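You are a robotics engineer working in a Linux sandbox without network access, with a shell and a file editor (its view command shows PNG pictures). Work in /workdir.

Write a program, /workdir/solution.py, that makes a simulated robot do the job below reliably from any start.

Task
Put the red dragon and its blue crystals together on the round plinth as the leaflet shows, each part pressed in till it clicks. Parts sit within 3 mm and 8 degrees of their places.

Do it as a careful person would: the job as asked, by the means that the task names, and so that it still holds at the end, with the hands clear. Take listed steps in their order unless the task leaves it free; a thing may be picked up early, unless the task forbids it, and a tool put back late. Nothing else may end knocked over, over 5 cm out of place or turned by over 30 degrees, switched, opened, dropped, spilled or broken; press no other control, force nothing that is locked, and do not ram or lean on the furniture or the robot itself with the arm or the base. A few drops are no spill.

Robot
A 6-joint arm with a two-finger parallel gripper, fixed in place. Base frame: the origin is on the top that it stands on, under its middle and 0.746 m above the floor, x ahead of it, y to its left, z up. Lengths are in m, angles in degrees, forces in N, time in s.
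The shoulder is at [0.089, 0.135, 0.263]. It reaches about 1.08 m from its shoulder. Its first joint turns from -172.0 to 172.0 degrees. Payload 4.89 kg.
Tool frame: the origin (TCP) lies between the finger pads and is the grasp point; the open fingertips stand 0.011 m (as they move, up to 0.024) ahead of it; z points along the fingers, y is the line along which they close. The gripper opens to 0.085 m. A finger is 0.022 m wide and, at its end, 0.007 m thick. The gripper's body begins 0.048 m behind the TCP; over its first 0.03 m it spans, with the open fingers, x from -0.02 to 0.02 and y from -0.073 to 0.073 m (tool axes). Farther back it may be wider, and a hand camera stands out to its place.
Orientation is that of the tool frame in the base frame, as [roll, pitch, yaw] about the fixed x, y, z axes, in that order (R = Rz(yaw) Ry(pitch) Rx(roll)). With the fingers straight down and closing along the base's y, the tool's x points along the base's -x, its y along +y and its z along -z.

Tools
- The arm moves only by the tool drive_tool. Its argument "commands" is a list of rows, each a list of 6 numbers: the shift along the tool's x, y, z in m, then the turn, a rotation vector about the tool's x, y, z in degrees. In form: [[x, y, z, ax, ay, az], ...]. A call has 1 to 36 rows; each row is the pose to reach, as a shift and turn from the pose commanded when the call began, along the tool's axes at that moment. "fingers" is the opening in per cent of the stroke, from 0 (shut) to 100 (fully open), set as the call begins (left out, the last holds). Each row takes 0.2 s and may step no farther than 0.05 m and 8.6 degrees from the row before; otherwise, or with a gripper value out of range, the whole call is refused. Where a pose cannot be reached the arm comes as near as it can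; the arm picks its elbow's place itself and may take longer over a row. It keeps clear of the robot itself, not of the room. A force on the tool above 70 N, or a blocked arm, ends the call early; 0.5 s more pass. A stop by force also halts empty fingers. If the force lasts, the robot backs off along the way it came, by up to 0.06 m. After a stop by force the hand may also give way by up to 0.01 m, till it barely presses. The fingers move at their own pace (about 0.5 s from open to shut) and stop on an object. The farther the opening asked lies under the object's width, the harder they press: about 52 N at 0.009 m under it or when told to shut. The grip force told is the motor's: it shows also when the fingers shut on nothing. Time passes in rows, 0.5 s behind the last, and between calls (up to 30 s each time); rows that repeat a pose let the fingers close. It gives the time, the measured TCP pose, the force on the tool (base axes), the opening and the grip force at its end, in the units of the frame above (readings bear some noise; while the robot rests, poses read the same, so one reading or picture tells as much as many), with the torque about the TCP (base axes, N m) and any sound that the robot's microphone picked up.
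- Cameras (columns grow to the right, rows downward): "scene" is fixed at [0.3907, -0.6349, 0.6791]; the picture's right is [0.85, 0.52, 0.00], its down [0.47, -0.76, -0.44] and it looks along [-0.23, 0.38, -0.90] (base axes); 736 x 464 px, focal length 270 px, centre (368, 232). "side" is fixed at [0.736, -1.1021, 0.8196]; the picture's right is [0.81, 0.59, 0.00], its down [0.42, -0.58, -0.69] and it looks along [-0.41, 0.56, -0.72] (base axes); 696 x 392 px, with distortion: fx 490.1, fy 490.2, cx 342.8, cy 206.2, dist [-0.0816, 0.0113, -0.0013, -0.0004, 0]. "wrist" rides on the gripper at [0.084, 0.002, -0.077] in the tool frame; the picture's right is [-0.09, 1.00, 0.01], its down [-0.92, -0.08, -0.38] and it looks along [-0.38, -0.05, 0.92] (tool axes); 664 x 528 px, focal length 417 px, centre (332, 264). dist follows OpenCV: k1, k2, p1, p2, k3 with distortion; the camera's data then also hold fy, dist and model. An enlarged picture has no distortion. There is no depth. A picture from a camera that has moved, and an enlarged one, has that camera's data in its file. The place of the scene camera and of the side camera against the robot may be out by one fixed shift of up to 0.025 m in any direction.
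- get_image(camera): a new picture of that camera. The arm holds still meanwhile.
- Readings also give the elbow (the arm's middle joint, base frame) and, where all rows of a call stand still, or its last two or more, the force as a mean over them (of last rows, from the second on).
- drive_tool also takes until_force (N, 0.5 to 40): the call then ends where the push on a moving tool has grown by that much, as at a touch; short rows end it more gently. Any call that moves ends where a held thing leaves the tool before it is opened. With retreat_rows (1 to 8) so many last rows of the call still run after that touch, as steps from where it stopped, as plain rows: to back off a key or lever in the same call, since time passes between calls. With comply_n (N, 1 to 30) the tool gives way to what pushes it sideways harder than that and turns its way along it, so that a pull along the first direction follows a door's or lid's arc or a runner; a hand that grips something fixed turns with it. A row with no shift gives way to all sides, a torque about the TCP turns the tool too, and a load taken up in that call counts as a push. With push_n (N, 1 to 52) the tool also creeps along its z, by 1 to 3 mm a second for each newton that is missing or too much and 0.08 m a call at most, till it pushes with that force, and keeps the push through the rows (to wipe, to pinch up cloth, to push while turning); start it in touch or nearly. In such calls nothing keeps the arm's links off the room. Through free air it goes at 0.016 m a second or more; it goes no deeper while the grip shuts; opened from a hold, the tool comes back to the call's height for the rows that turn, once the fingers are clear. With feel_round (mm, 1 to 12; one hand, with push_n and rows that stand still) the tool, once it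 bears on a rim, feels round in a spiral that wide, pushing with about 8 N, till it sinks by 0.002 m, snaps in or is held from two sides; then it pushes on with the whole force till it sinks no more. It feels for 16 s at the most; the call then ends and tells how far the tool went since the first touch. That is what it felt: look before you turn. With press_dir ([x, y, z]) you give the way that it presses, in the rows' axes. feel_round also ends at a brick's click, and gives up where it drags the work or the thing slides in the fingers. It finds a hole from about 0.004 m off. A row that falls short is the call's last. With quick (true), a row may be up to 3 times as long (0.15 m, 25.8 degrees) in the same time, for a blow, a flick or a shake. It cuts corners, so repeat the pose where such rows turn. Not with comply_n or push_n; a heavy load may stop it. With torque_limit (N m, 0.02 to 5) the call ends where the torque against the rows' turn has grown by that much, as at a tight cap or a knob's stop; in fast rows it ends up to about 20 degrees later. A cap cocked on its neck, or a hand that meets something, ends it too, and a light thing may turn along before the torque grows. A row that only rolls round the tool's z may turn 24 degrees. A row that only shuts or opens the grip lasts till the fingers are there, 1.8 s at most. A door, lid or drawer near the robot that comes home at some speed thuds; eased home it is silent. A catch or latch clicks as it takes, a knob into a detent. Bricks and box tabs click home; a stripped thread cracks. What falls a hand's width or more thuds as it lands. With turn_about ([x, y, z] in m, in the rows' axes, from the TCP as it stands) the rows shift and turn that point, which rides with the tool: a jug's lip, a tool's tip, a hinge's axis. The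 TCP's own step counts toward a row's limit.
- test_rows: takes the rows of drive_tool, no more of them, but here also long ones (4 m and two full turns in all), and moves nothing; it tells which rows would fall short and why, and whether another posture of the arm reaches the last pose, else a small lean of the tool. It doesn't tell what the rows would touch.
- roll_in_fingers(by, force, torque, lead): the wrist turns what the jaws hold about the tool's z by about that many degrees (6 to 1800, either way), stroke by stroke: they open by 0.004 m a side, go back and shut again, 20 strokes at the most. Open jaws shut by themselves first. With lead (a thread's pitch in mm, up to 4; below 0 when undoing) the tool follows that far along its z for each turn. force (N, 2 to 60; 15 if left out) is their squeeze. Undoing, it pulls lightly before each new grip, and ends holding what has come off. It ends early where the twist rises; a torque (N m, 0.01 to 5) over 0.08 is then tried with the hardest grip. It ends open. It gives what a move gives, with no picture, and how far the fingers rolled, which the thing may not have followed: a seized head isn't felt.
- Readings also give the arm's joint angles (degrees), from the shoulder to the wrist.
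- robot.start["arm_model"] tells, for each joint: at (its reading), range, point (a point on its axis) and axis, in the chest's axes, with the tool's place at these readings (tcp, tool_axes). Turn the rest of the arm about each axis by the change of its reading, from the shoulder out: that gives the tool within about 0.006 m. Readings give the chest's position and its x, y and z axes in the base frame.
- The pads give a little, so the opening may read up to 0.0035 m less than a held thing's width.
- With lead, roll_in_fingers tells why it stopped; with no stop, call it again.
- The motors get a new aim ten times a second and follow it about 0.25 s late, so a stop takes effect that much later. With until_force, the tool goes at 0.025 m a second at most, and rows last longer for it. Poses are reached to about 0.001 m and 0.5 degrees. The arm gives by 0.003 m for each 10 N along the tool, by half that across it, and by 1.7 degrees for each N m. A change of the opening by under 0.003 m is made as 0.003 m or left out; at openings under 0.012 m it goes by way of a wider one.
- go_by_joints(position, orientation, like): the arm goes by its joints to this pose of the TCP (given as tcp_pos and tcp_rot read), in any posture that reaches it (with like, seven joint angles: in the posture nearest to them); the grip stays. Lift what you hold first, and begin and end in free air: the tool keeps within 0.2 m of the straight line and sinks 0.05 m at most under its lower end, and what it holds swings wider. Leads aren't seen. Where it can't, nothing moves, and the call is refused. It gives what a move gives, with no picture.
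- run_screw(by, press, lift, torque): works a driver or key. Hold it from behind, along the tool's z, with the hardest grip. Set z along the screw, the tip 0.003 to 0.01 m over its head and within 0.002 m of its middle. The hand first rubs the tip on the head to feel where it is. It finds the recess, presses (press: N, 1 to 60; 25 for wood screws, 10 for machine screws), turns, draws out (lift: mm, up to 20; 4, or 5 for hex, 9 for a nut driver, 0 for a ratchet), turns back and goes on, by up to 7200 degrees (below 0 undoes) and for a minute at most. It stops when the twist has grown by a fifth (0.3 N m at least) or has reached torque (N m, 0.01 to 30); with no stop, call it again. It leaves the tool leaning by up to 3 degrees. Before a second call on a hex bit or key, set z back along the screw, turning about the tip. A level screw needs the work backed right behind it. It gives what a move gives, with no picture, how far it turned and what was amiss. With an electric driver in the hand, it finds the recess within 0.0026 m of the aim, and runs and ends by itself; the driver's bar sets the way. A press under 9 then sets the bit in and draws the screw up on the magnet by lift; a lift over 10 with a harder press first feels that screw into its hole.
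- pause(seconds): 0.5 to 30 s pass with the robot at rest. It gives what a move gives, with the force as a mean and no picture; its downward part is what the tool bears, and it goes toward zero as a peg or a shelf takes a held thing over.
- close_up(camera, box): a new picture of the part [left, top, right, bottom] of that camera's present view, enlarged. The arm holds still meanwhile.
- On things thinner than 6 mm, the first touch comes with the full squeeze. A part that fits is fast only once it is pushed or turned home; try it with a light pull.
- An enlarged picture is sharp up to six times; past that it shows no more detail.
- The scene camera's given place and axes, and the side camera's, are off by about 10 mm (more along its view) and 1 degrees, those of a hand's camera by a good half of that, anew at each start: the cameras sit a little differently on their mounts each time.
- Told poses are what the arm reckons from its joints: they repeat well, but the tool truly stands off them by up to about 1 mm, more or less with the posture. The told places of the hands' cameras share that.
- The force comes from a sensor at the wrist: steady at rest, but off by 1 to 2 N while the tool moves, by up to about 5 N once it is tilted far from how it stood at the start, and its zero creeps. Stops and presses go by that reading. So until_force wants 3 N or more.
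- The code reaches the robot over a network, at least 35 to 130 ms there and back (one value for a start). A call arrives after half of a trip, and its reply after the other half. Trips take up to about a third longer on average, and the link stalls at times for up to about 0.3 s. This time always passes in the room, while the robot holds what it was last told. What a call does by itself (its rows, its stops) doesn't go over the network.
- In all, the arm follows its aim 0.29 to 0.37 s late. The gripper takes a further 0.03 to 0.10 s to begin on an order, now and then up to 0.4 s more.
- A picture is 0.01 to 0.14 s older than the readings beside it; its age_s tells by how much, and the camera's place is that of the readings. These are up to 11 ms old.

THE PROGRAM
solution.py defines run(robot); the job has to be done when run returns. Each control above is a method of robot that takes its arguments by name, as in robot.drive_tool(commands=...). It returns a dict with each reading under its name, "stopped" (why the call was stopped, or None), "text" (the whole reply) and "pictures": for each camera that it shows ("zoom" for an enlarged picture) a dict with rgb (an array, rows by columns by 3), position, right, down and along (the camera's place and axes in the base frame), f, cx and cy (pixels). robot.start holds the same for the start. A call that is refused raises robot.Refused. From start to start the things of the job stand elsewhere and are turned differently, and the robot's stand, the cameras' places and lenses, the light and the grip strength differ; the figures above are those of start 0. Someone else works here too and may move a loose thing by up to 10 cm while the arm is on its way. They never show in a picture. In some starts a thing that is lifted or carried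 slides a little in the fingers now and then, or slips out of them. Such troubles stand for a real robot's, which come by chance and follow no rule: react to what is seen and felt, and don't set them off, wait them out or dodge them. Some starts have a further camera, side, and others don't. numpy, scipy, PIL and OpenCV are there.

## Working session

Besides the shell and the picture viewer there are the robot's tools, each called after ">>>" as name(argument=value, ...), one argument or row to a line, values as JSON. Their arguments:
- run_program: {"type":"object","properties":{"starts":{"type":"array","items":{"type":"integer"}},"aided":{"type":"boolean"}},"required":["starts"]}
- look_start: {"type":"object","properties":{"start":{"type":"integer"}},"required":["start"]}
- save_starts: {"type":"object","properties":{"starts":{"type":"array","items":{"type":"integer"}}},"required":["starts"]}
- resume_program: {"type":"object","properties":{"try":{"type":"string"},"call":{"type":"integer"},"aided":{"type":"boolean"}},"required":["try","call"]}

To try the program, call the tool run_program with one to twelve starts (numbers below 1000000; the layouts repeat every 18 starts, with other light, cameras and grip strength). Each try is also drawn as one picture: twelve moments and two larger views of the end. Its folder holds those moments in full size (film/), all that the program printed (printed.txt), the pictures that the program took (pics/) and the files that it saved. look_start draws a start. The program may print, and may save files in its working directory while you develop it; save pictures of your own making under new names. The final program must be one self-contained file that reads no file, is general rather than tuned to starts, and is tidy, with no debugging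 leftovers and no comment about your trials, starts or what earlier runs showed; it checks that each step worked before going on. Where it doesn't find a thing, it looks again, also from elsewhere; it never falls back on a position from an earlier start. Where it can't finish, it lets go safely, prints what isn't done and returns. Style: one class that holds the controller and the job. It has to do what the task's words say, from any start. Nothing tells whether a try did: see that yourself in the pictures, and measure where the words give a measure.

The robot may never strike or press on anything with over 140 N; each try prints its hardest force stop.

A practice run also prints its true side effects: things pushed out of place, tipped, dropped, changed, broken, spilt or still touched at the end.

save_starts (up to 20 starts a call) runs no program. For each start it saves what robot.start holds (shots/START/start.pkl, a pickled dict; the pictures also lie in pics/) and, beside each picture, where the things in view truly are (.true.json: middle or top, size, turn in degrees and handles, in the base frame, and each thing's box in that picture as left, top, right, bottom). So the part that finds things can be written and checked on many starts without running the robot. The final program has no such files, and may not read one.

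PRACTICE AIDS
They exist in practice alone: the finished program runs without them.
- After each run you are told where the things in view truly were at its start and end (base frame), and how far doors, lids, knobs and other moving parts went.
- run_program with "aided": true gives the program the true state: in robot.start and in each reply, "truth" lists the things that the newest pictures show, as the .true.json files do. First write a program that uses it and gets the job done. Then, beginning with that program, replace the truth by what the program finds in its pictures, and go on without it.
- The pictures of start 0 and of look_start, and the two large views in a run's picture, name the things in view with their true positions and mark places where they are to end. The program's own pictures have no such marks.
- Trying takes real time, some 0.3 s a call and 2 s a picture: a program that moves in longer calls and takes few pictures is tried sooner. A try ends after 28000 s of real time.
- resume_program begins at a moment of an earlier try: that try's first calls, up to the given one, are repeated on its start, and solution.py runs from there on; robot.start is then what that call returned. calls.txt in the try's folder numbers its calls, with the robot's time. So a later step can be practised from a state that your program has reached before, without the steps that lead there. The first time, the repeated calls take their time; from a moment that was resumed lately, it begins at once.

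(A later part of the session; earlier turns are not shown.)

```bash
cd /workdir && cat src/a_geometry.py src/b_shapes.py src/c_mesh.py
```

```text
from contextlib import suppress
from functools import cache, lru_cache
from itertools import islice, product, takewhile
from types import SimpleNamespace as Record

import cv2
import numpy as np
from scipy import ndimage
from scipy.interpolate import CubicSpline
from scipy.sparse.csgraph import dijkstra
from scipy.spatial import ConvexHull, cKDTree
from scipy.spatial.transform import Rotation

MM = 0.001
UP = np.array([0.0, 0.0, 1.0])


# ---------------------------------------------------------------- poses

def unit(v):
    v = np.asarray(v, float)
    return v / np.maximum(np.linalg.norm(v, axis=-1, keepdims=True), 1e-12)


def length(v):
    return np.linalg.norm(v, axis=-1)


def pose(axes=np.eye(3), place=(0, 0, 0)):
    T = np.eye(4)
    T[:3, :3], T[:3, 3] = axes, place
    return T


def shift(v):
    return pose(place=v)


def turn(degrees, about=(0, 0, 0)):
    """The turn by a rotation vector about a point."""
    R = cv2.Rodrigues(np.radians(np.asarray(degrees, float)))[0]
    return pose(R, about - R @ about)


def turn_of(T):
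    return Rotation.from_matrix(T[:3, :3]).as_rotvec(degrees=True)


def inverse(T):
    return pose(T[:3, :3].T, -T[:3, :3].T @ T[:3, 3])


def moved(T, points):
    return np.asarray(points) @ T[:3, :3].T + T[:3, 3]


def nudged(T, step, about=(0, 0, 0)):
    """T after a small step (mm, degrees) in its own axes."""
    return T @ shift(np.asarray(step[:3]) * MM) @ turn(step[3:6], about)


def apart(A, B):
    """Distance and angle between two poses."""
    return length(A[:3, 3] - B[:3, 3]), length(turn_of(inverse(A) @ B))


def angle(a, b):
    return np.degrees(np.arccos(np.clip((unit(a) * unit(b)).sum(-1), -1, 1)))


def heading(v):
    return np.degrees(np.arctan2(v[1], v[0]))


def level(place, yaw):
    return shift(place) @ turn(UP * yaw)


def directions(count):
    """Evenly spread unit vectors."""
    k = np.arange(count) + 0.5
    z, around = 1 - 2 * k / count, k * np.pi * (3 - 5 ** 0.5)
    return np.c_[np.sqrt(1 - z * z) * np.cos(around), np.sqrt(1 - z * z) * np.sin(around), z]
# ---------------------------------------------------------------- the kit, in mm at full size

# A solid is a kind, a colour, the sides (x or -x) that it stands on, and cross-sections: x, y, z and half widths.
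NOTHING, RED, GREY, IVORY, YELLOW, BLUE, SKIN, HOLE, BLACK, WOOD, VAGUE = range(11)
ONE, BOTH = (1,), (1, -1)
WINGS, RACKS = ("right wing", "left wing"), ("right rack", "left rack")
WING = [
    ("block", GREY, ONE, [[0, 0, -10.5, 2.1, 2.1], [0, 0, -8.9, 3.7, 3.7], [0, 0, 0, 3.7, 3.7]]),
    ("stack", RED, ONE, [[0, 0, 0, 8.3], [0.7, 0, 11.1, 7.4]]),
    ("tube", RED, ONE, [[0.2, 0.1, 7, 6.9], [4.1, 0.9, 37, 6.1], [11, -0.1, 66, 5.8]]),
    ("ball", RED, ONE, [[11.9, -0.4, 69.7, 6.4, 6.3, 6.5]]),
    ("cone", IVORY, ONE, [[12.6, 0.6, 71, 3.1], [9.7, -2.8, 82.3, 0.2]]),
    ("tube", RED, ONE, [[11.9, -0.4, 69.7, 3.3], [38.4, 1.8, 88.9, 2.3], [65.7, 4.1, 103.7, 1.1]]),
    ("tube", RED, ONE, [[11.9, -0.4, 69.7, 3.3], [58.8, 4.8, 73.8, 2.3], [109.5, 10.7, 73, 1.2]]),
    ("tube", RED, ONE, [[11.9, -0.4, 69.7, 3.2], [58, 6.9, 51.4, 2.2], [101.9, 14, 29, 1.1]]),
    ("tube", RED, ONE, [[11.9, -0.4, 69.7, 3.3], [34, 4.6, 42.5, 2.2], [56.3, 9.8, 9.6, 1.1]]),
    ("sheet", SKIN, ONE, [[11.9, -0.4, 69.7], [65.7, 4.1, 103.7], [69.4, 5, 92], [82, 7.2, 81.5], [109.5, 10.7, 73],
                          [95, 10, 60.5], [92, 11, 48], [96, 12.6, 37.5], [101.9, 14, 29], [81.8, 11.4, 29.8],
                          [67.5, 9.8, 26], [59.3, 9.5, 17.5], [56.3, 9.8, 9.6], [42.9, 7.4, 16.6], [29.2, 5.1, 19.8],
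                          [18, 3.5, 19], [4, 1.8, 11]]),
]
SOLIDS = {
    "left wing": WING,
    "right wing": [(kind, colour, (-1,), rows) for kind, colour, _, rows in WING],
    "plinth": [
        ("disc", BLACK, ONE, [[0, 0, 0, 89], [0, 0, 1.5, 89], [0, 0, 11.9, 87], [0, 0, 18.3, 87]]),
        ("block", GREY, ONE, [[0, 0, 18.3, 52.3, 65], [0, 0, 27.5, 52.3, 65]]),
        ("block", HOLE, ONE, [[0, 8.4, 27, 30, 44.6], [0, 8.4, 27.52, 30, 44.6]]),
        ("block", HOLE, ONE, [[37.7, -51.3, 27, 11.1, 11.1], [37.7, -51.3, 27.52, 11.1, 11.1]]),
        ("block", VAGUE, BOTH, [[60, 0, 18.3, 11.5, 55], [58, 0, 29, 10, 53]]),
        ("block", VAGUE, ONE, [[0, 71, 18.3, 38, 8], [0, 71, 25.5, 36, 6]]),
        ("block", VAGUE, ONE, [[0, -71, 18.3, 38, 8], [0, -71, 25.5, 36, 6]]),
    ],
    "crystal": [
        ("block", GREY, ONE, [[0, 0, 0, 8.9, 8.9], [0, 0, 1.6, 10.5, 10.5], [0, 0, 16.3, 10.5, 10.5],
                              [0, 0, 17.9, 8.9, 8.9]]),
        ("cone", BLUE, ONE, [[0, 0, 17, 5.6], [0, 0, 44.2, 5.6], [0, 0, 50.3, 0.1]]),
        ("cone", BLUE, BOTH, [[5.1, 0, 17, 3.5], [7.4, 0, 29.7, 3.5], [8, 0, 35.5, 0.1]]),
        ("cone", BLUE, ONE, [[0, 5.1, 17, 3.5], [0, 7.4, 29.7, 3.5], [0, 8, 35.5, 0.1]]),
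        ("cone", BLUE, ONE, [[0, -5.1, 17, 3.5], [0, -7.4, 29.7, 3.5], [0, -8, 35.5, 0.1]]),
    ],
    "body": [
        ("block", GREY, ONE, [[0, 0, 0, 27.6, 42.4], [0, 0, 1.6, 29.2, 44], [0, 0, 9.5, 29.2, 44]]),
        ("tube", RED, ONE, [[0, -48.1, 50.3, 5.8, 6.6], [0, -38, 49.7, 15.9, 15.2], [0, -20, 48.1, 20.4, 20.6],
                            [0, 2, 45.5, 18, 18], [0, 24, 43, 17.1, 17.2], [0, 40, 41.1, 12.1, 12.9],
                            [0, 49.2, 40, 6.2, 6.1]]),
        ("stack", RED, ONE, [[0, -31.3, 50, 15.1], [0, -31.4, 75.6, 11.9]]),
        ("stack", RED, BOTH, [[6.4, -2.4, 46, 11], [14.7, -2.1, 58, 9.5], [14.7, -2.1, 71.4, 8.4]]),
        ("stack", RED, ONE, [[0, 36.6, 43, 11.6], [0, 35.5, 60.9, 10.4]]),
        ("block", HOLE, ONE, [[0, -31.4, 75.1, 3.9, 3.9], [0, -31.4, 75.62, 3.9, 3.9]]),
        ("block", HOLE, BOTH, [[14.7, -2.1, 70.9, 3.9, 3.9], [14.7, -2.1, 71.42, 3.9, 3.9]]),
        ("block", HOLE, ONE, [[0, 35.5, 60.4, 3.9, 3.9], [0, 35.5, 60.92, 3.9, 3.9]]),
        ("tube", RED, BOTH, [[14.6, -23.1, 43.9, 9.4], [20.4, -17.9, 34.2, 7.4], [22.5, -20, 21.9, 5.7],
                             [19.9, -28.4, 11.7, 4.8]]),
        ("tube", RED, BOTH, [[13.6, 29.1, 37.8, 10.5], [19.8, 15.7, 32, 8.5], [21.9, 17.5, 21.4, 6.5],
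                             [21.1, 28.7, 12.2, 4.2]]),
        ("ball", RED, BOTH, [[19.9, -31.3, 12.7, 6.2, 7.6, 3.8]]),
        ("ball", RED, BOTH, [[21, 25.6, 12.6, 6, 7.6, 3.6]]),
        ("cone", IVORY, ONE, [[0, 11.3, 59.1, 2.6], [0, 14.8, 67.7, 0.2]]),
        ("cone", IVORY, ONE, [[0, 18.1, 58, 3.1], [0, 22.2, 67.6, 0.2]]),
        ("ball", YELLOW, ONE, [[0, -43.9, 45.1, 10.3, 7.3, 4.7]]),
        ("ball", YELLOW, ONE, [[0, -39.3, 38.6, 9, 5.6, 4]]),
        ("ball", YELLOW, ONE, [[0, -28.5, 32.8, 10.3, 7, 4.4]]),
        ("ball", YELLOW, ONE, [[0, -5.3, 30.1, 10, 6.6, 3.7]]),
        ("ball", YELLOW, ONE, [[0, 6.2, 30.4, 9.9, 6.4, 4.1]]),
    ],
    "tail": [
        ("block", GREY, ONE, [[0, 0, -10.5, 2.1, 2.1], [0, 0, -8.9, 3.7, 3.7], [0, 0, 0, 3.7, 3.7]]),
        ("stack", RED, ONE, [[0, 0, 0, 10.5], [0.2, 3.3, 14.7, 9.9]]),
        ("tube", RED, ONE, [[0, 0.9, 11.6, 9], [0.5, 8.1, 19.6, 8.6], [1, 20.9, 23.3, 7.8], [3.5, 35.6, 23.1, 6.8],
                            [9.6, 49.1, 23.6, 5.8], [21.9, 61.8, 30.1, 4.6], [35.3, 66.3, 45.8, 3.3],
                            [38, 61.9, 59.3, 2.2]]),
        ("cone", IVORY, ONE, [[37, 61.8, 56.1, 0.5, 0.5], [38.2, 61.6, 61.9, 6.7, 2], [38.7, 58.7, 74.8, 0.1, 0.1]]),
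        ("cone", IVORY, ONE, [[0.6, 8.3, 26.4, 2.1], [1, 10, 32.6, 0.3]]),
        ("cone", IVORY, ONE, [[0.7, 18, 29, 2.1], [1.5, 19.6, 35.2, 0.3]]),
        ("cone", IVORY, ONE, [[2.1, 28.9, 28.8, 2.1], [2.5, 30.4, 34.9, 0.3]]),
        ("cone", IVORY, ONE, [[4.9, 39.7, 27.4, 2.1], [5.5, 41.4, 33.9, 0.3]]),
        ("cone", IVORY, ONE, [[10.2, 49.5, 27.2, 2.1], [10.8, 51.6, 34.1, 0.3]]),
    ],
    "neck": [
        ("block", GREY, ONE, [[0, 0, -10.5, 2.1, 2.1], [0, 0, -8.9, 3.7, 3.7], [0, 0, 0, 3.7, 3.7]]),
        ("stack", RED, ONE, [[0, 0, 0, 12], [0, -1, 11.6, 11.3], [0, -4.6, 23.1, 10.5], [0, -8.2, 34.7, 9.9],
                             [0, -8.4, 46.2, 9.4]]),
        ("block", HOLE, ONE, [[0, -8.4, 45.7, 3.9, 3.9], [0, -8.4, 46.22, 3.9, 3.9]]),
        ("ball", YELLOW, ONE, [[0, -9, 14.6, 6.9, 4.7, 5.2]]),
        ("ball", YELLOW, ONE, [[0, -11.7, 23.2, 6.9, 4.7, 5.2]]),
        ("ball", YELLOW, ONE, [[0, -14.4, 31.5, 6.9, 4.7, 5.2]]),
        ("ball", YELLOW, ONE, [[0, -15.3, 39.8, 6.9, 4.7, 5.2]]),
        ("cone", IVORY, ONE, [[0, 9.3, 6.5, 1.8], [0, 13.9, 9, 0.2]]),
        ("cone", IVORY, ONE, [[0, 8.5, 15.5, 1.8], [0, 12.7, 17.3, 0.2]]),
        ("cone", IVORY, ONE, [[0, 5.6, 23.7, 1.8], [0, 10.2, 25.7, 0.2]]),
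        ("cone", IVORY, ONE, [[0, 2.5, 31.8, 1.8], [0, 6.3, 32.9, 0.2]]),
        ("cone", IVORY, ONE, [[0, 0.7, 39.5, 1.8], [0, 6.5, 42.5, 0.2]]),
    ],
    "head": [
        ("block", GREY, ONE, [[0, 0, -10.5, 2.1, 2.1], [0, 0, -8.9, 3.7, 3.7], [0, 0, 0, 3.7, 3.7]]),
        ("stack", RED, ONE, [[0, 0, 0, 9.4], [0, -0.7, 10, 10.4]]),
        ("ball", RED, ONE, [[0, -4.2, 14.6, 12.5, 15.6, 11.6]]),
        ("tube", RED, ONE, [[0, -8, 15.5, 9.9, 10.5], [0, -25, 15.9, 7.6, 7.6], [0, -44, 13.7, 5.4, 5.2]]),
        ("ball", RED, ONE, [[0, -42.9, 14.7, 5.8, 4, 4.6]]),
        ("tube", YELLOW, ONE, [[0, -7, 9.3, 6.7, 6.9], [0, -22, 6.3, 5, 5], [0, -38.9, 3.8, 2.9, 2.9]]),
        ("tube", IVORY, BOTH, [[6.3, 1, 22, 3.7], [9.5, 11.5, 28.2, 2.6], [10.5, 20, 39.9, 0.4]]),
        ("cone", IVORY, BOTH, [[9.4, 4.2, 12.6, 2.2], [12.8, 11.8, 13.8, 0.2]]),
        ("ball", YELLOW, BOTH, [[9.1, -14.7, 19.4, 2.5, 2.4, 2.4]]),
        ("ball", RED, BOTH, [[7.8, -13.7, 22.4, 3, 5, 1.7]]),
        ("cone", IVORY, BOTH, [[3.7, -41.9, 11.1, 1.3], [4.5, -41.9, 6.6, 0.2]]),
        ("cone", IVORY, BOTH, [[3.7, -37.7, 11.7, 1.4], [4.4, -37.7, 6.6, 0.2]]),
        ("cone", IVORY, BOTH, [[4.2, -31.4, 10.9, 1.1], [4.2, -31.5, 6.8, 0.2]]),
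        ("cone", IVORY, BOTH, [[4, -25.2, 12, 1.3], [4.5, -25.2, 7.2, 0.2]]),
    ],
}

# A rack's origin is on the table under its wing; its other holes are free to stand a part in.
RACK_TOP, RACK_ENDS = 24.7, {"right rack": 23, "left rack": 33.3}
RACK_HOLES = {"right rack": (-179,), "left rack": (-89.5, -179)}
for rack in RACKS:
    SOLIDS[rack] = [("block", WOOD, ONE, [[0, -89.5, z, 18, 89.5 + RACK_ENDS[rack]] for z in (0, RACK_TOP)])] + [
        ("block", HOLE, ONE, [[0, y, RACK_TOP + z, 3.9, 3.9] for z in (-0.5, 0.02)]) for y in RACK_HOLES[rack]]
SOLIDS["leaflet"] = [("block", IVORY, ONE, [[0, 0, 0, 212, 97], [0, 95, 268, 212, 2]])]
POLE = (-100, -160)
SOLIDS["stand"] = [("block", BLACK, ONE, [[6, -32, 0, 146, 183], [6, -32, 100, 146, 183]]),
                   ("disc", BLACK, ONE, [[*POLE, 100, 45], [*POLE, 130, 30], [*POLE, 300, 30]]),
                   ("disc", BLACK, ONE, [[60, 0, 100, 80], [60, 0, 340, 70]])]

# The leaflet's steps, with each part's place on the plinth; every part sits with the plinth's axes.
SEATS = {"crystal": (37.7, -51.3, 20.7), "body": (0, 8.4, 20.7), "tail": (0, 43.9, 81.6),
         "right wing": (-14.65, 6.3, 92.1), "left wing": (14.65, 6.3, 92.1), "neck": (0, -23, 96.3),
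         "head": (0, -31.4, 142.5)}
# ---------------------------------------------------------------- meshes

def rings_of(kind, rows):
    """The cross-sections of one solid, each a ring of points."""
    rows = np.array(rows, float)
    corners = np.array([[1, 1, 0], [-1, 1, 0], [-1, -1, 0], [1, -1, 0]])
    if kind == "block":
        return rows[:, None, :3] + corners * np.c_[rows[:, 3:5], rows[:, 2]][:, None]
    if kind == "sheet":
        return np.array([rows - [0, 0.9, 0], rows + [0, 0.9, 0]])
    sides = int(np.clip(4 * round(rows[:, 3].max() ** 0.5 * 1.5), 6, 64))
    around = np.arange(sides) * 2 * np.pi / sides
    circle = corners if kind == "bar" else np.c_[np.cos(around), np.sin(around), 0 * around]
    if kind == "ball":
        down = np.linspace(0.05, np.pi - 0.05, sides // 2 + 2)[:, None, None]
        return rows[0, :3] + rows[0, 3:] * (circle * np.sin(down) + UP * np.cos(down))
    if kind in ("tube", "stack") and len(rows) > 2:
        rows = CubicSpline(np.arange(len(rows)), rows, bc_type="natural")(np.arange(3 * len(rows) - 2) / 3)
    if kind in ("stack", "disc"):
        return rows[:, None, :3] + circle * rows[:, 3, None, None]
    rings, across = [], np.array([1.0, 0.01, 0.0])
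    for row, along in zip(rows, unit(np.gradient(rows[:, :3], axis=0))):
        across = unit(across - along * (across @ along))
        rings.append(row[:3] + circle[:, :1] * across * row[3] + circle[:, 1:2] * np.cross(along, across) * row[-1])
    return np.array(rings)


def mesh_of(solids, scale=1.0):
    """Triangles of a list of solids. Faces between which an edge can show lie in different patches."""
    points, faces, patches, colours = [], [], [], []
    for kind, colour, sides, rows in solids:
        for side in sides:
            rings = rings_of(kind, rows) * [side, 1, 1] * scale * MM
            count, n = rings.shape[:2]
            a = np.arange((count - 1) * n)
            b, fan = a - a % n + (a + 1) % n, np.arange(1, n - 1)
            new = np.r_[np.c_[a, b, b + n], np.c_[a, b + n, a + n], np.c_[0 * fan, fan + 1, fan],
                        np.c_[0 * fan, fan, fan + 1] + len(a)]
            rings = rings.reshape(-1, 3)
            if np.linalg.det(rings[new] - rings.mean(0)).sum() < 0:
                new = new[:, ::-1]
            wall = {"block": a, "disc": a // n}.get(kind, 0 * a) + 2
            patch = np.r_[wall, wall, 0 * fan, 0 * fan + 1] * (colour not in (HOLE, SKIN))
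            faces.append(new + sum(map(len, points)))
            patches.append(patch + len(colours))
            points.append(rings)
            colours += [colour] * (patch.max() + 1)
    return Record(points=np.concatenate(points), faces=np.concatenate(faces), patches=np.concatenate(patches),
                  colours=np.array(colours))


def joined(meshes, poses):
    """One mesh made of several, each at its pose."""
    points, patches = (np.cumsum([0] + [len(getattr(mesh, key)) for mesh in meshes]) for key in ("points", "colours"))
    return Record(points=np.concatenate([moved(T, mesh.points) for mesh, T in zip(meshes, poses)]),
                  faces=np.concatenate([mesh.faces + k for mesh, k in zip(meshes, points)]),
                  patches=np.concatenate([mesh.patches + k for mesh, k in zip(meshes, patches)]),
                  colours=np.concatenate([mesh.colours for mesh in meshes]))


def spread(counts):
    """For runs of these lengths: each element's run, and its place in that run."""
    counts = np.maximum(counts, 0).astype(int)
    run = np.repeat(np.arange(len(counts)), counts)
    return run, np.arange(len(run)) - (np.cumsum(counts) - counts)[run]


def to_pixels(view, seen):
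    """Pixels of points that are given in the camera's axes."""
    return seen[..., :2] / np.maximum(seen[..., 2:], 1e-3) * view.f + view.centre


def project(view, points):
    return to_pixels(view, moved(inverse(view.pose), points))


def rays(view, pixels):
    flat = (np.asarray(pixels, float) - view.centre) / view.f
    return np.concatenate([flat, np.ones_like(flat[..., :1])], -1) @ view.pose[:3, :3].T


def on_level(view, pixels, height):
    ray = rays(view, pixels)
    return view.pose[:3, 3] + ray * (height - view.pose[2, 3]) / np.minimum(ray[..., 2:], -1e-3)


def render(view, mesh, T):
    """For each pixel the face that shows there (-1 for none) and its inverse depth."""
    rows, columns = view.rgb.shape[:2]
    seen = moved(inverse(view.pose) @ T, mesh.points)
    corner = np.c_[to_pixels(view, seen), 1 / np.maximum(seen[:, 2], 1e-3)][mesh.faces]
    normal = np.cross(corner[:, 1] - corner[:, 0], corner[:, 2] - corner[:, 0])
    front = np.flatnonzero((normal[:, 2] < -1e-6) & (corner[:, :, 2].max(1) < 100))
    top = np.ceil(corner[front, :, 1].min(1)).clip(0, rows)
    run, step = spread(np.ceil(corner[front, :, 1].max(1)).clip(0, rows) - top)
    face, v = front[run], top[run] + step
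    a = corner[face]
    b = np.roll(a, 1, 1)
    crosses = (a[..., 1] <= v[:, None]) != (b[..., 1] <= v[:, None])
    cut = a[..., 0] + (v[:, None] - a[..., 1]) * (b - a)[..., 0] / np.where(crosses, (b - a)[..., 1], 1)
    left = np.ceil(np.where(crosses, cut, columns).min(1)).clip(0, columns)
    right = np.ceil(np.where(crosses, cut, 0).max(1)).clip(0, columns)
    slope = -normal[face, :2] / normal[face, 2:]
    first = a[:, 0, 2] + slope[:, 0] * (left - a[:, 0, 0]) + slope[:, 1] * (v - a[:, 0, 1])
    run, step = spread(right - left)
    pixel, near = (v * columns + left).astype(int)[run] + step, first[run] + slope[run, 0] * step
    nearest, shown = np.zeros(rows * columns), np.full(rows * columns, -1)
    np.maximum.at(nearest, pixel, near)
    wins = near == nearest[pixel]
    shown[pixel[wins]] = face[run[wins]]
    return shown.reshape(rows, columns), nearest.reshape(rows, columns)
```

```bash
cd /workdir && cat src/d_edges.py src/e_search.py src/f_calibrate.py src/j_survey.py
```

```text
# ---------------------------------------------------------------- fitting a mesh's edges to pictures

def redness(rgb):
    return np.log((rgb[..., 0] + 10.0) / (rgb[..., 1] + 10.0))


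def blueness(rgb):
    return np.log((rgb[..., 2] + 10.0) / (rgb[..., 0] + 10.0))


def sample(image, pixels):
    pixels = np.asarray(pixels, np.float32)
    return cv2.remap(image, pixels[..., 0], pixels[..., 1], cv2.INTER_LINEAR, borderMode=cv2.BORDER_REPLICATE)


def visible_edges(view, mesh, T, most=700):
    """Points on the edges that the mesh shows in a view, with the outward normal in the picture."""
    shown, near = render(view, mesh, T)
    patch = np.where(shown < 0, -1, mesh.patches[shown])
    inner, outer = [], []
    for step in np.eye(2, dtype=int):
        jump = abs(np.roll(near, -step, (0, 1)) - near)
        jump -= np.roll(jump, step, (0, 1)) + np.roll(jump, -step, (0, 1))
        differs = (patch != np.roll(patch, -step, (0, 1))) | (jump > 4 * MM * near * near)
        at = np.argwhere(differs[6:-6, 6:-6]) + 6
        mine = (near[tuple(at.T)] >= near[tuple((at + step).T)])[:, None]
        inner.append(np.where(mine, at, at + step))
        outer.append(np.where(mine, at + step, at))
    inner, outer = np.concatenate(inner), np.concatenate(outer)
    chosen = np.random.default_rng(0).permutation(len(inner))[:2 * most]
    inner, outer = inner[chosen], outer[chosen]
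    within, beyond, depth = patch[tuple(inner.T)], patch[tuple(outer.T)], 1 / near[tuple(inner.T)]
    window = np.argwhere(np.ones((7, 7))) - 3
    window = window[length(window) < 3.7]
    around = tuple((inner[:, None] + window).transpose(2, 0, 1))
    farther = near[around] < (1 / depth + near[tuple(outer.T)])[:, None] / 2
    inside = (patch[around] == within[:, None]) & ~(farther & (within == beyond)[:, None])
    outside = (patch[around] == beyond[:, None]) & ~inside
    normal = (outside * 1.0 - inside) @ window
    ground = np.where(view.on_red[tuple(outer.T)], RED, NOTHING)
    colour = np.c_[mesh.colours[within], np.where(beyond < 0, ground, mesh.colours[beyond])]
    keep = (length(normal) > 42) & ((unit(normal) * (outer - inner)).sum(1) > 0.7) & (colour != VAGUE).all(1)
    keep &= ~(view.cover[around] * (depth[:, None] - 2 * MM) > 1).any(1)
    points = view.pose[:3, 3] + rays(view, (inner + outer)[:, ::-1] / 2) * depth[:, None]
    faces = np.c_[shown[tuple(inner.T)], shown[tuple(outer.T)]]
    return Record(points=moved(np.linalg.inv(T), points)[keep], normals=unit(normal)[keep, ::-1], colours=colour[keep],
                  faces=faces[keep], pixel=np.median(np.r_[depth, 0.3]) / view.f)


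def match_edges(view, edges, pixels, reach):
    """Where the picture has each edge, searched along its normal, and how sure that is (0 to 1)."""
    half = int(reach) + 5
    steps = np.arange(-half, half + 1)
    line = pixels[:, None] + edges.normals[:, None] * steps[:, None]
    along = (edges.normals[:, ::-1] * [1, -1])[:, None]
    profile = sum(sample(view.rgb, line + along * k) for k in (-1.5, 0, 1.5)) / 3
    slope = length(ndimage.gaussian_filter1d(profile, 1.0, 1, order=1))

    def fall(feature):
        return -5 * ndimage.gaussian_filter1d(feature, 2.0, 1, order=1)

    score = slope / (slope + 5)
    for colour, feature in ((RED, redness(profile) / 0.2), (BLUE, blueness(profile) / 0.3),
                            (HOLE, -np.log(profile.sum(2) + 20) / 0.1)):
        side = (edges.colours == colour) @ [1, -1]
        if colour == RED:
            side = side * ~np.isin(edges.colours, (SKIN, HOLE)).any(1)
        score *= np.where(side[:, None] == 0, 1, np.clip(fall(feature) * side[:, None], 0.03, 1))
    peak = (slope >= np.roll(slope, 1, 1)) & (slope > np.roll(slope, -1, 1)) & (abs(steps) <= reach + 1)
    best = (score * peak / (1 + (steps / reach) ** 2)).argmax(1).clip(1, 2 * half - 1)
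    row = np.arange(len(best))
    a, b, c = (slope[row, best + k] for k in (-1, 0, 1))
    offset = steps[best] + np.clip(0.5 * (c - a) / np.maximum(2 * b - a - c, 1e-6), -1, 1)
    return pixels + edges.normals * offset[:, None], np.clip((score * peak)[row, best] * 2.2 - 0.3, 0, 1)


def fit_edges(views, mesh, placed, doubt, reaches):
    """Refine the unknowns x of placed(x, k), the mesh's transform into the axes of view k.

    doubt holds each unknown's standard deviation about zero, reaches the search widths in mm.
    Returns x, its covariance and, for each view, the share of edges that are where they should be."""
    x, prior = np.zeros(len(doubt)), np.diag(1.0 / np.square(doubt))
    for stage, reach in enumerate(reaches):
        if stage % 2 == 0:
            edges = [visible_edges(view, mesh, view.pose @ placed(x, k)) for k, view in enumerate(views)]
        terms = []
        for k, (view, edge) in enumerate(zip(views, edges)):
            if len(edge.points) < 20:
                continue
            pixels = np.array([to_pixels(view, moved(placed(x + d, k), edge.points))
                               for d in np.eye(len(x) + 1, len(x), -1) * 1e-3])
            width = max(2.5, reach * MM / edge.pixel)
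            found, sure = match_edges(view, edge, pixels[0], width)
            terms.append((((pixels[1:] - pixels[0]) * edge.normals).sum(2).T / 1e-3,
                          ((found - pixels[0]) * edge.normals).sum(1), sure, np.full(len(sure), width),
                          np.full(len(sure), max(1.0, 0.3 * MM / edge.pixel))))
        if not terms:
            return x, np.diag(np.square(doubt)), 0.0
        slopes, misses, sure, width, close = map(np.concatenate, zip(*terms))
        step = np.zeros(len(x))
        for softness in (0.6, 0.4, 0.25, 0.25):
            weight = 0.1 * sure / (1 + ((misses - slopes @ step) / (softness * width)) ** 2) / close ** 2
            normal = slopes.T @ (slopes * weight[:, None]) + prior
            step = np.linalg.solve(normal, slopes.T @ (weight * misses) - prior @ x)
        x = x + step
    return x, np.linalg.inv(normal), np.mean((sure > 0.15) & (abs(misses - slopes @ step) < close))


def refine(views, shape, T, reaches=(3, 2, 1.2, 0.8, 0.5), doubt=(10, 10, 10, 20, 20, 20)):
    """The pose near T at which a shape's edges fit the views best."""
    cameras = [inverse(view.pose) for view in views]
    x, covariance, share = fit_edges(
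        views, shape.mesh,
        lambda x, k: shift(np.r_[x[6 + 2 * k:][:2], 0] * MM) @ cameras[k] @ nudged(T, x, shape.middle),
        np.r_[doubt, np.repeat([view.doubt for view in views], 2)], reaches)
    return Record(pose=nudged(T, x, shape.middle), share=share, doubt=np.sqrt(covariance.diagonal()[:6]))
# ---------------------------------------------------------------- finding a part by its colours

SIGHTS = directions(240)


def soft(x):
    return np.clip(0.5 + 0.5 * x, 0, 1)


def evidence(view):
    """For each colour of the models, how much each pixel speaks for or against it."""
    rgb = cv2.GaussianBlur(view.rgb, (0, 0), 0.7)
    warm, yellow = redness(rgb), np.log((rgb[..., 1] + 10) / (rgb[..., 2] + 10))
    red, tint = warm - 0.25 * yellow, np.hypot(warm, yellow)
    red = soft((red - np.clip(np.percentile(red[::4, ::4], 40), 0.15, 0.4) - 0.3) / 0.1)
    warm = soft((warm - np.clip(np.median(warm[::4, ::4]), 0.1, 0.45) - 0.2) / 0.08)
    blue = soft((blueness(rgb) - 0.35) / 0.12)
    pale = soft((0.7 * np.clip(np.median(tint[::4, ::4]), 0.3, 0.6) - tint) / 0.08)
    pale *= soft((rgb[..., 1] - 60) / 20) * (1 - blue)
    votes = np.zeros((VAGUE + 1,) + red.shape, np.float32)
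    votes[RED], votes[BLUE], votes[SKIN] = 2 * red - 1, 2 * blue - 1, warm - 0.5
    votes[GREY] = votes[IVORY] = 0.4 * pale - 0.2 - 0.8 * (red + blue)
    votes[YELLOW] = 0.2 - 0.8 * red - 0.5 * pale
    return votes


@cache
def shape_of(name, scale):
    """A part's mesh, with points that stand for what shows of it from each of SIGHTS."""
    mesh = mesh_of(SOLIDS[name], scale)
    middle = (mesh.points.min(0) + mesh.points.max(0)) / 2
    radius = length(mesh.points - middle).max()
    points, colours, areas = [], [], []
    for sight in SIGHTS:
        right = unit(np.cross(sight, UP))
        view = Record(pose=pose(np.c_[right, np.cross(sight, right), sight], middle - 0.3 * sight),
                      f=31 * 0.3 / radius, centre=np.array([32, 32]), rgb=np.empty((65, 65)))
        shown, near = render(view, mesh, np.eye(4))
        at = np.argwhere(shown >= 0)
        areas.append(len(at) * (radius / 31) ** 2)
        at = at[np.sort(np.arange(160) * 0.618034 % 1 * len(at)).astype(int)]
        points.append(view.pose[:3, 3] + rays(view, at[:, ::-1]) / near[tuple(at.T)][:, None])
        colours.append(mesh.colours[mesh.patches[shown[tuple(at.T)]]])
    points, colours = np.array(points), np.array(colours)
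    heart = points[np.isin(colours, (RED, BLUE, SKIN))].mean(0)
    return Record(mesh=mesh, middle=middle, radius=radius, heart=heart, points=(points - heart).astype(np.float32),
                  colours=colours, areas=np.array(areas))


def vote_map(view, centre, radius):
    """A view's evidence around a place, at about 0.7 mm a pixel, sharp and blurred."""
    seen = moved(inverse(view.pose), centre)
    votes = evidence(view)
    votes *= np.where(view.cover > 0, np.where(votes > 0, 0, view.cover * seen[2] < 1), 1)
    gain = min(1.0, max(seen[2], 0.05) / view.f / (0.7 * MM))
    sharp = np.pad([cv2.resize(v, None, fx=gain, fy=gain, interpolation=cv2.INTER_AREA) for v in votes],
                   ((0, 0), (1, 1), (1, 1)))
    blur = 0.08 * radius * view.f * gain / max(seen[2], 0.05)
    blurred = np.pad([cv2.GaussianBlur(v[1:-1, 1:-1], (0, 0), blur) for v in sharp], ((0, 0), (1, 1), (1, 1)))
    return Record(pose=view.pose, f=view.f * gain, centre=(view.centre + 0.5) * gain + 0.5, depth=seen[2],
                  votes=(blurred, sharp))


def vote(maps, shape, axes, hearts, sharp=True):
    """For many poses, the area that agrees with the pictures less the area that doesn't, in mm^2."""
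    total = 0
    for view in maps:
        turned = (view.pose[:3, :3].T @ axes).astype(np.float32)
        seen = moved(inverse(view.pose), hearts).astype(np.float32)
        sight = (np.einsum("nij,ni->nj", turned, seen) @ SIGHTS.T).argmax(1)
        pixels = to_pixels(view, shape.points[sight] @ turned.transpose(0, 2, 1) + seen[:, None])
        votes = view.votes[sharp]
        u, v = (np.clip(pixels[..., k] + 0.5, 0, votes.shape[2 - k] - 1).astype(int) for k in (0, 1))
        total = total + votes[shape.colours[sight], v, u].mean(1) * shape.areas[sight] * (view.depth / seen[:, 2]) ** 2
    return total / len(maps) / MM ** 2


def guesses(maps, shape, centre, scatter, turns=None, freedom=(1, 1, 1), count=10):
    """The best distinct poses of a shape around a place, found by random climbs from many turns."""
    rng = np.random.default_rng(1)
    turns = Rotation.random(1200, rng) if turns is None else turns
    hearts = centre + rng.normal(size=(len(turns), 3)) * scatter
    for keep, rounds, stride, sharp in ((1200, 7, 1.0, False), (300, 25, 0.6, False), (80, 50, 0.25, True)):
        score = vote(maps, shape, turns.as_matrix(), hearts, sharp)
        best = np.argsort(-score)[:keep]
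        turns, hearts, score = turns[best], hearts[best], score[best]
        for _ in range(rounds):
            step = rng.normal(size=(2, len(score), 3)) * rng.random((2, len(score), 1)) * stride
            tried = Rotation.from_rotvec(step[0] * freedom * 0.3) * turns, hearts + step[1] * 0.15 * shape.radius
            new = vote(maps, shape, tried[0].as_matrix(), tried[1], sharp)
            new[length(tried[1] - centre) > 3 * scatter + 0.4 * shape.radius] = -np.inf
            better = (new > score)[:, None]
            turns = Rotation.from_quat(np.where(better, tried[0].as_quat(), turns.as_quat()))
            hearts, score = np.where(better, tried[1], hearts), np.maximum(new, score)
    found = []
    for k in np.argsort(-score):
        T = pose(turns[k].as_matrix(), hearts[k]) @ shift(-shape.heart)
        if len(found) < count and all(apart(T, other.pose)[1] > 20 for other in found):
            found.append(Record(pose=T, score=score[k]))
    return found


def search(views, shape, centre, scatter, **limits):
    """The pose of a shape near a place, with no guess of how it is turned."""
    maps = [vote_map(view, centre, shape.radius) for view in views]
    best = None
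    for guess in guesses(maps, shape, centre, scatter, **limits):
        fit = refine(views, shape, guess.pose, np.geomspace(0.1 * shape.radius / MM, 0.5, 8))
        if best is None or fit.share > best.share:
            best = fit
        if best.share > 0.8:
            break
    return best
# ---------------------------------------------------------------- the hand camera's true seat

def level_grid(centre, half, step):
    """A square of points on the level of centre; its columns run along x, its rows along y."""
    along = np.arange(-half, half, step)
    return np.stack(np.meshgrid(along, along, [0.0]), -1)[:, :, 0] + centre


def within(view, pixels, border=0):
    return ((pixels >= border) & (pixels < np.array(view.rgb.shape[1::-1]) - 1 - border)).all(-1)


def features(view, centre):
    """Corners and blobs of the picture as seen from straight above: their places, pixels and descriptors."""
    half, step = 0.13, 0.4 * MM
    pixels = project(view, level_grid(centre, half, step))
    grey = sample(view.rgb, pixels).mean(2).astype(np.uint8)
    usable = within(view, pixels, 8) & (sample(view.cover, pixels) == 0)
    found, descriptors = cv2.SIFT_create(1500, contrastThreshold=0.008, enable_precise_upscale=True).detectAndCompute(
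        grey, usable.astype(np.uint8))
    places = np.array([[k.pt[0] * step - half, k.pt[1] * step - half, 0] for k in found]).reshape(-1, 3) + centre
    return Record(places=places, pixels=project(view, places), descriptors=descriptors)


def camera_error(views, centre):
    """The step (mm, degrees) from the told camera pose to the true one, which makes matched rays meet.

    Also returns the points where they meet."""
    found = [features(view, centre) for view in views]
    pairs, lines = [], []
    for i, a in enumerate(found):
        for j, b in enumerate(found[:i]):
            if min(len(a.places), len(b.places)) < 2:
                continue
            for best, second in cv2.BFMatcher().knnMatch(a.descriptors, b.descriptors, k=2):
                m, n = best.queryIdx, best.trainIdx
                if best.distance < 0.75 * second.distance and length(a.places[m] - b.places[n]) < 0.045:
                    pairs.append((i, j))
                    lines.append([np.r_[(seen - views[k].centre) / views[k].f, 1]
                                  for k, seen in ((i, a.pixels[m]), (j, b.pixels[n]))])
    if len(pairs) < 40:
        return np.zeros(6), np.zeros((0, 3))
    pairs, lines = np.array(pairs), np.array(lines)

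    def meet(x):
        cameras = np.array([nudged(view.told, x[:6] + np.r_[x[6 + 3 * k:][:3], 0, 0, 0])
                            for k, view in enumerate(views)])[pairs]
        ray = np.einsum("nkij,nkj->nki", cameras[..., :3, :3], lines)
        base, across = cameras[:, 1, :3, 3] - cameras[:, 0, :3, 3], np.cross(ray[:, 0], ray[:, 1])
        depth = (np.cross(base, ray[:, 1]) * across).sum(1) / (across ** 2).sum(1)
        return (base * unit(across)).sum(1) / MM, cameras[:, 0, :3, 3] + ray[:, 0] * depth[:, None]

    doubt = np.r_[4, 4, 6, 0.6, 0.6, 0.6, np.full(3 * len(views), 0.15)]
    x = np.zeros(len(doubt))
    for softness in (8, 4, 2, 1, 0.5, 0.3, 0.3, 0.3):
        miss = meet(x)[0]
        slopes = np.array([meet(x + d)[0] - miss for d in np.eye(len(x)) * 1e-3]).T / 1e-3
        weight = 1 / (1 + (miss / softness) ** 2) ** 2 / 0.3 ** 2
        x -= np.linalg.solve(slopes.T @ (slopes * weight[:, None]) + np.diag(doubt ** -2),
                             slopes.T @ (weight * miss) + x / doubt ** 2)
    miss, points = meet(x)
    camera_error.x = x  #DEV
    return x[:6], points[abs(miss) < 0.4]
# ---------------------------------------------------------------- finding things in wide pictures

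def view_of(picture):
    U, _, V = np.linalg.svd(np.stack([picture["right"], picture["down"], picture["along"]], 1))
    told, rgb = pose(U @ V, picture["position"]), picture["rgb"].astype(np.float32)
    return Record(rgb=rgb, told=told, pose=told, f=picture["f"], centre=np.array([picture["cx"], picture["cy"]]) - 0.5,
                  cover=np.zeros(rgb.shape[:2], np.float32), on_red=np.zeros(rgb.shape[:2], bool), doubt=0.3)


def spot_plinth(view, centre, half):
    """The place that looks most like a colourless disc of the plinth's size on the warm-coloured top."""
    step = 4 * MM
    grid = level_grid(centre, half, step)
    pixels = project(view, grid)
    seen = within(view, pixels) & (sample(view.cover, pixels) == 0)
    warmth = np.where(seen, -cv2.blur(blueness(sample(view.rgb, pixels)), (3, 3)), np.nan)
    around = np.radians(np.arange(0, 360, 20))
    inner, rim, outer = (np.array([np.roll(warmth, np.round(k * radius / step).astype(int), (0, 1))
                                   for k in np.c_[np.cos(around), np.sin(around)]]) for radius in (0.05, 0.072, 0.102))
    contrast = np.nan_to_num(outer - np.maximum(rim, (inner + rim) / 2)).clip(-0.2, 0.4)
    score = cv2.blur(np.sort(contrast, 0)[2:12].mean(0), (5, 5))
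    return Record(place=grid[np.unravel_index(score.argmax(), score.shape)], score=score.max())


def fit_standing(views, mesh, T, size, reaches, doubt):
    """Refine place, heading and size (doubt in mm, degrees and per cent) of a thing that stands level."""
    cameras = [inverse(view.pose) for view in views]

    def placed(x, k):
        sized = np.diag([size * (1 + x[4] / 100)] * 3 + [1])
        return shift(np.r_[x[5 + 2 * k:][:2], 0] * MM) @ cameras[k] @ T @ level(x[:3] * MM, x[3]) @ sized

    x, _, share = fit_edges(views, mesh, placed, np.r_[doubt, np.repeat([view.doubt for view in views], 2)], reaches)
    return Record(pose=T @ level(x[:3] * MM, x[3]), size=size * (1 + x[4] / 100), share=share)


def best_of(fits):
    return max(fits, key=lambda fit: fit.share)


def fit_plinth(views, mesh, foot, sizes, size_doubt):
    """The plinth's pose and size, from a rough place."""
    doubt = (10, 10, 0.1, 15, size_doubt)
    fit = best_of(fit_standing(views[:2], mesh, level(foot, yaw), size, (12, 8, 5, 3), doubt)
                  for yaw in range(0, 360, 24) for size in sizes)
    fit = best_of(fit_standing(views[:2], mesh, fit.pose @ turn(UP * yaw), fit.size, (5, 3, 2, 1), doubt)
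                  for yaw in range(0, 360, 90))
    return best_of(fit_standing(views, mesh, shift(UP * rise * MM) @ fit.pose, fit.size, (2, 1.5, 1, 0.6, 0.6),
                                (5, 5, 1, 5, size_doubt)) for rise in (0, -2, 2))


def fit_leaflet(views, mesh, plinth):
    """The pose and size of the big pale card that leans back behind the plinth."""
    maps = []
    for view in views:
        rgb = cv2.blur(view.rgb, (3, 3))
        pale = soft((0.2 - np.hypot(redness(rgb), blueness(rgb) + 0.08)) / 0.05) * soft((rgb[..., 1] - 85) / 20)
        ink = cv2.morphologyEx(rgb[..., 1], cv2.MORPH_BLACKHAT, np.ones((21, 21))) > 0.5 * rgb[..., 1]
        paper = cv2.morphologyEx(pale, cv2.MORPH_CLOSE, np.ones((21, 21)))
        maps.append(np.pad((pale + paper - 1 + 2 * paper * ink) * (view.cover == 0), 1))
    across, up = (grid.ravel() for grid in np.meshgrid(np.linspace(-1.25, 1.25, 26), np.linspace(-0.25, 0.95, 13)))
    half, deep, high = mesh.points.max(0)
    points = np.c_[across * half, (2 * up - 1) * deep, np.maximum(up, 0) * high]
    weights = np.where((abs(across) < 1) & (up > 0), 1, -0.5 * (up < 0.4))

    def score(x):
        turns = Rotation.from_rotvec(x[:, 2:] * UP).as_matrix()
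        places = points @ turns.transpose(0, 2, 1) + (x * [1, 1, 0] + plinth)[:, None]
        return sum(sample(votes.astype(np.float32), project(view, places) + 1) @ weights
                   for view, votes in zip(views, maps))

    rng = np.random.default_rng(4)
    yaw, aside, behind = rng.uniform((-np.pi, -0.35, 0.15), (np.pi, 0.35, 0.6), (4000, 3)).T
    x = np.c_[aside * np.cos(yaw) - behind * np.sin(yaw), aside * np.sin(yaw) + behind * np.cos(yaw), yaw]
    for stride in (1, 0.7, 0.5, 0.3, 0.2, 0.1, 0):
        x = x[np.argsort(-score(x))[:20]]
        x = np.r_[x, np.repeat(x, 20, 0) + rng.normal(size=(400, 3)) * [0.04, 0.04, 0.15] * stride]
    return best_of(fit_standing(views, mesh, level(x[0] * [1, 1, 0] + plinth, np.degrees(x[0, 2])), size,
                                (25, 15, 10, 6, 4, 3), (20, 20, 2, 5, 5)) for size in (0.95, 1.05))


def blobs(views, centre, half, blue=False):
    """Lumps of space that are red (or blue) in all the views that show them, the largest first."""
    step = 6 * MM
    space = level_grid(centre, half, step) + UP * np.arange(0.5 * step, 0.15, step)[:, None, None, None]
    shape, space = space.shape[:3], space.reshape(-1, space.shape[2], 3).astype(np.float32)
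    hits, seen = np.zeros((2,) + space.shape[:2], np.float32)
    for view in views:
        rgb = cv2.blur(view.rgb, (3, 3))
        tint = blueness(rgb) if blue else redness(rgb)
        usual = cv2.morphologyEx(cv2.blur(tint, (5, 5)), cv2.MORPH_OPEN, np.ones((int(view.f / 4),) * 2))
        mask = (tint > np.maximum(usual + 0.35, 0.3 if blue else 0.6)) & (view.cover == 0)
        local = moved(inverse(view.pose).astype(np.float32), space)
        pixels = to_pixels(view, local)
        shown = within(view, pixels) & (sample(view.cover, pixels) == 0)
        hits += shown * sample(cv2.dilate(mask.astype(np.float32), np.ones((5, 5))), pixels)
        seen += shown
    labels, count = ndimage.label(((hits > 1.7) & (hits > 0.78 * seen)).reshape(shape), np.ones((3, 3, 3)))
    at = labels.ravel() > 0
    space, labels = space.reshape(-1, 3)[at], labels.ravel()[at]
    lumps = [space[labels == k + 1].astype(float) for k in range(count)]
    return [Record(centre=lump.mean(0), top=lump[:, 2].max(), size=len(lump),
                   radius=np.percentile(length(lump - lump.mean(0)), 95))
            for lump in sorted(lumps, key=len, reverse=True) if len(lump) >= 12]
```

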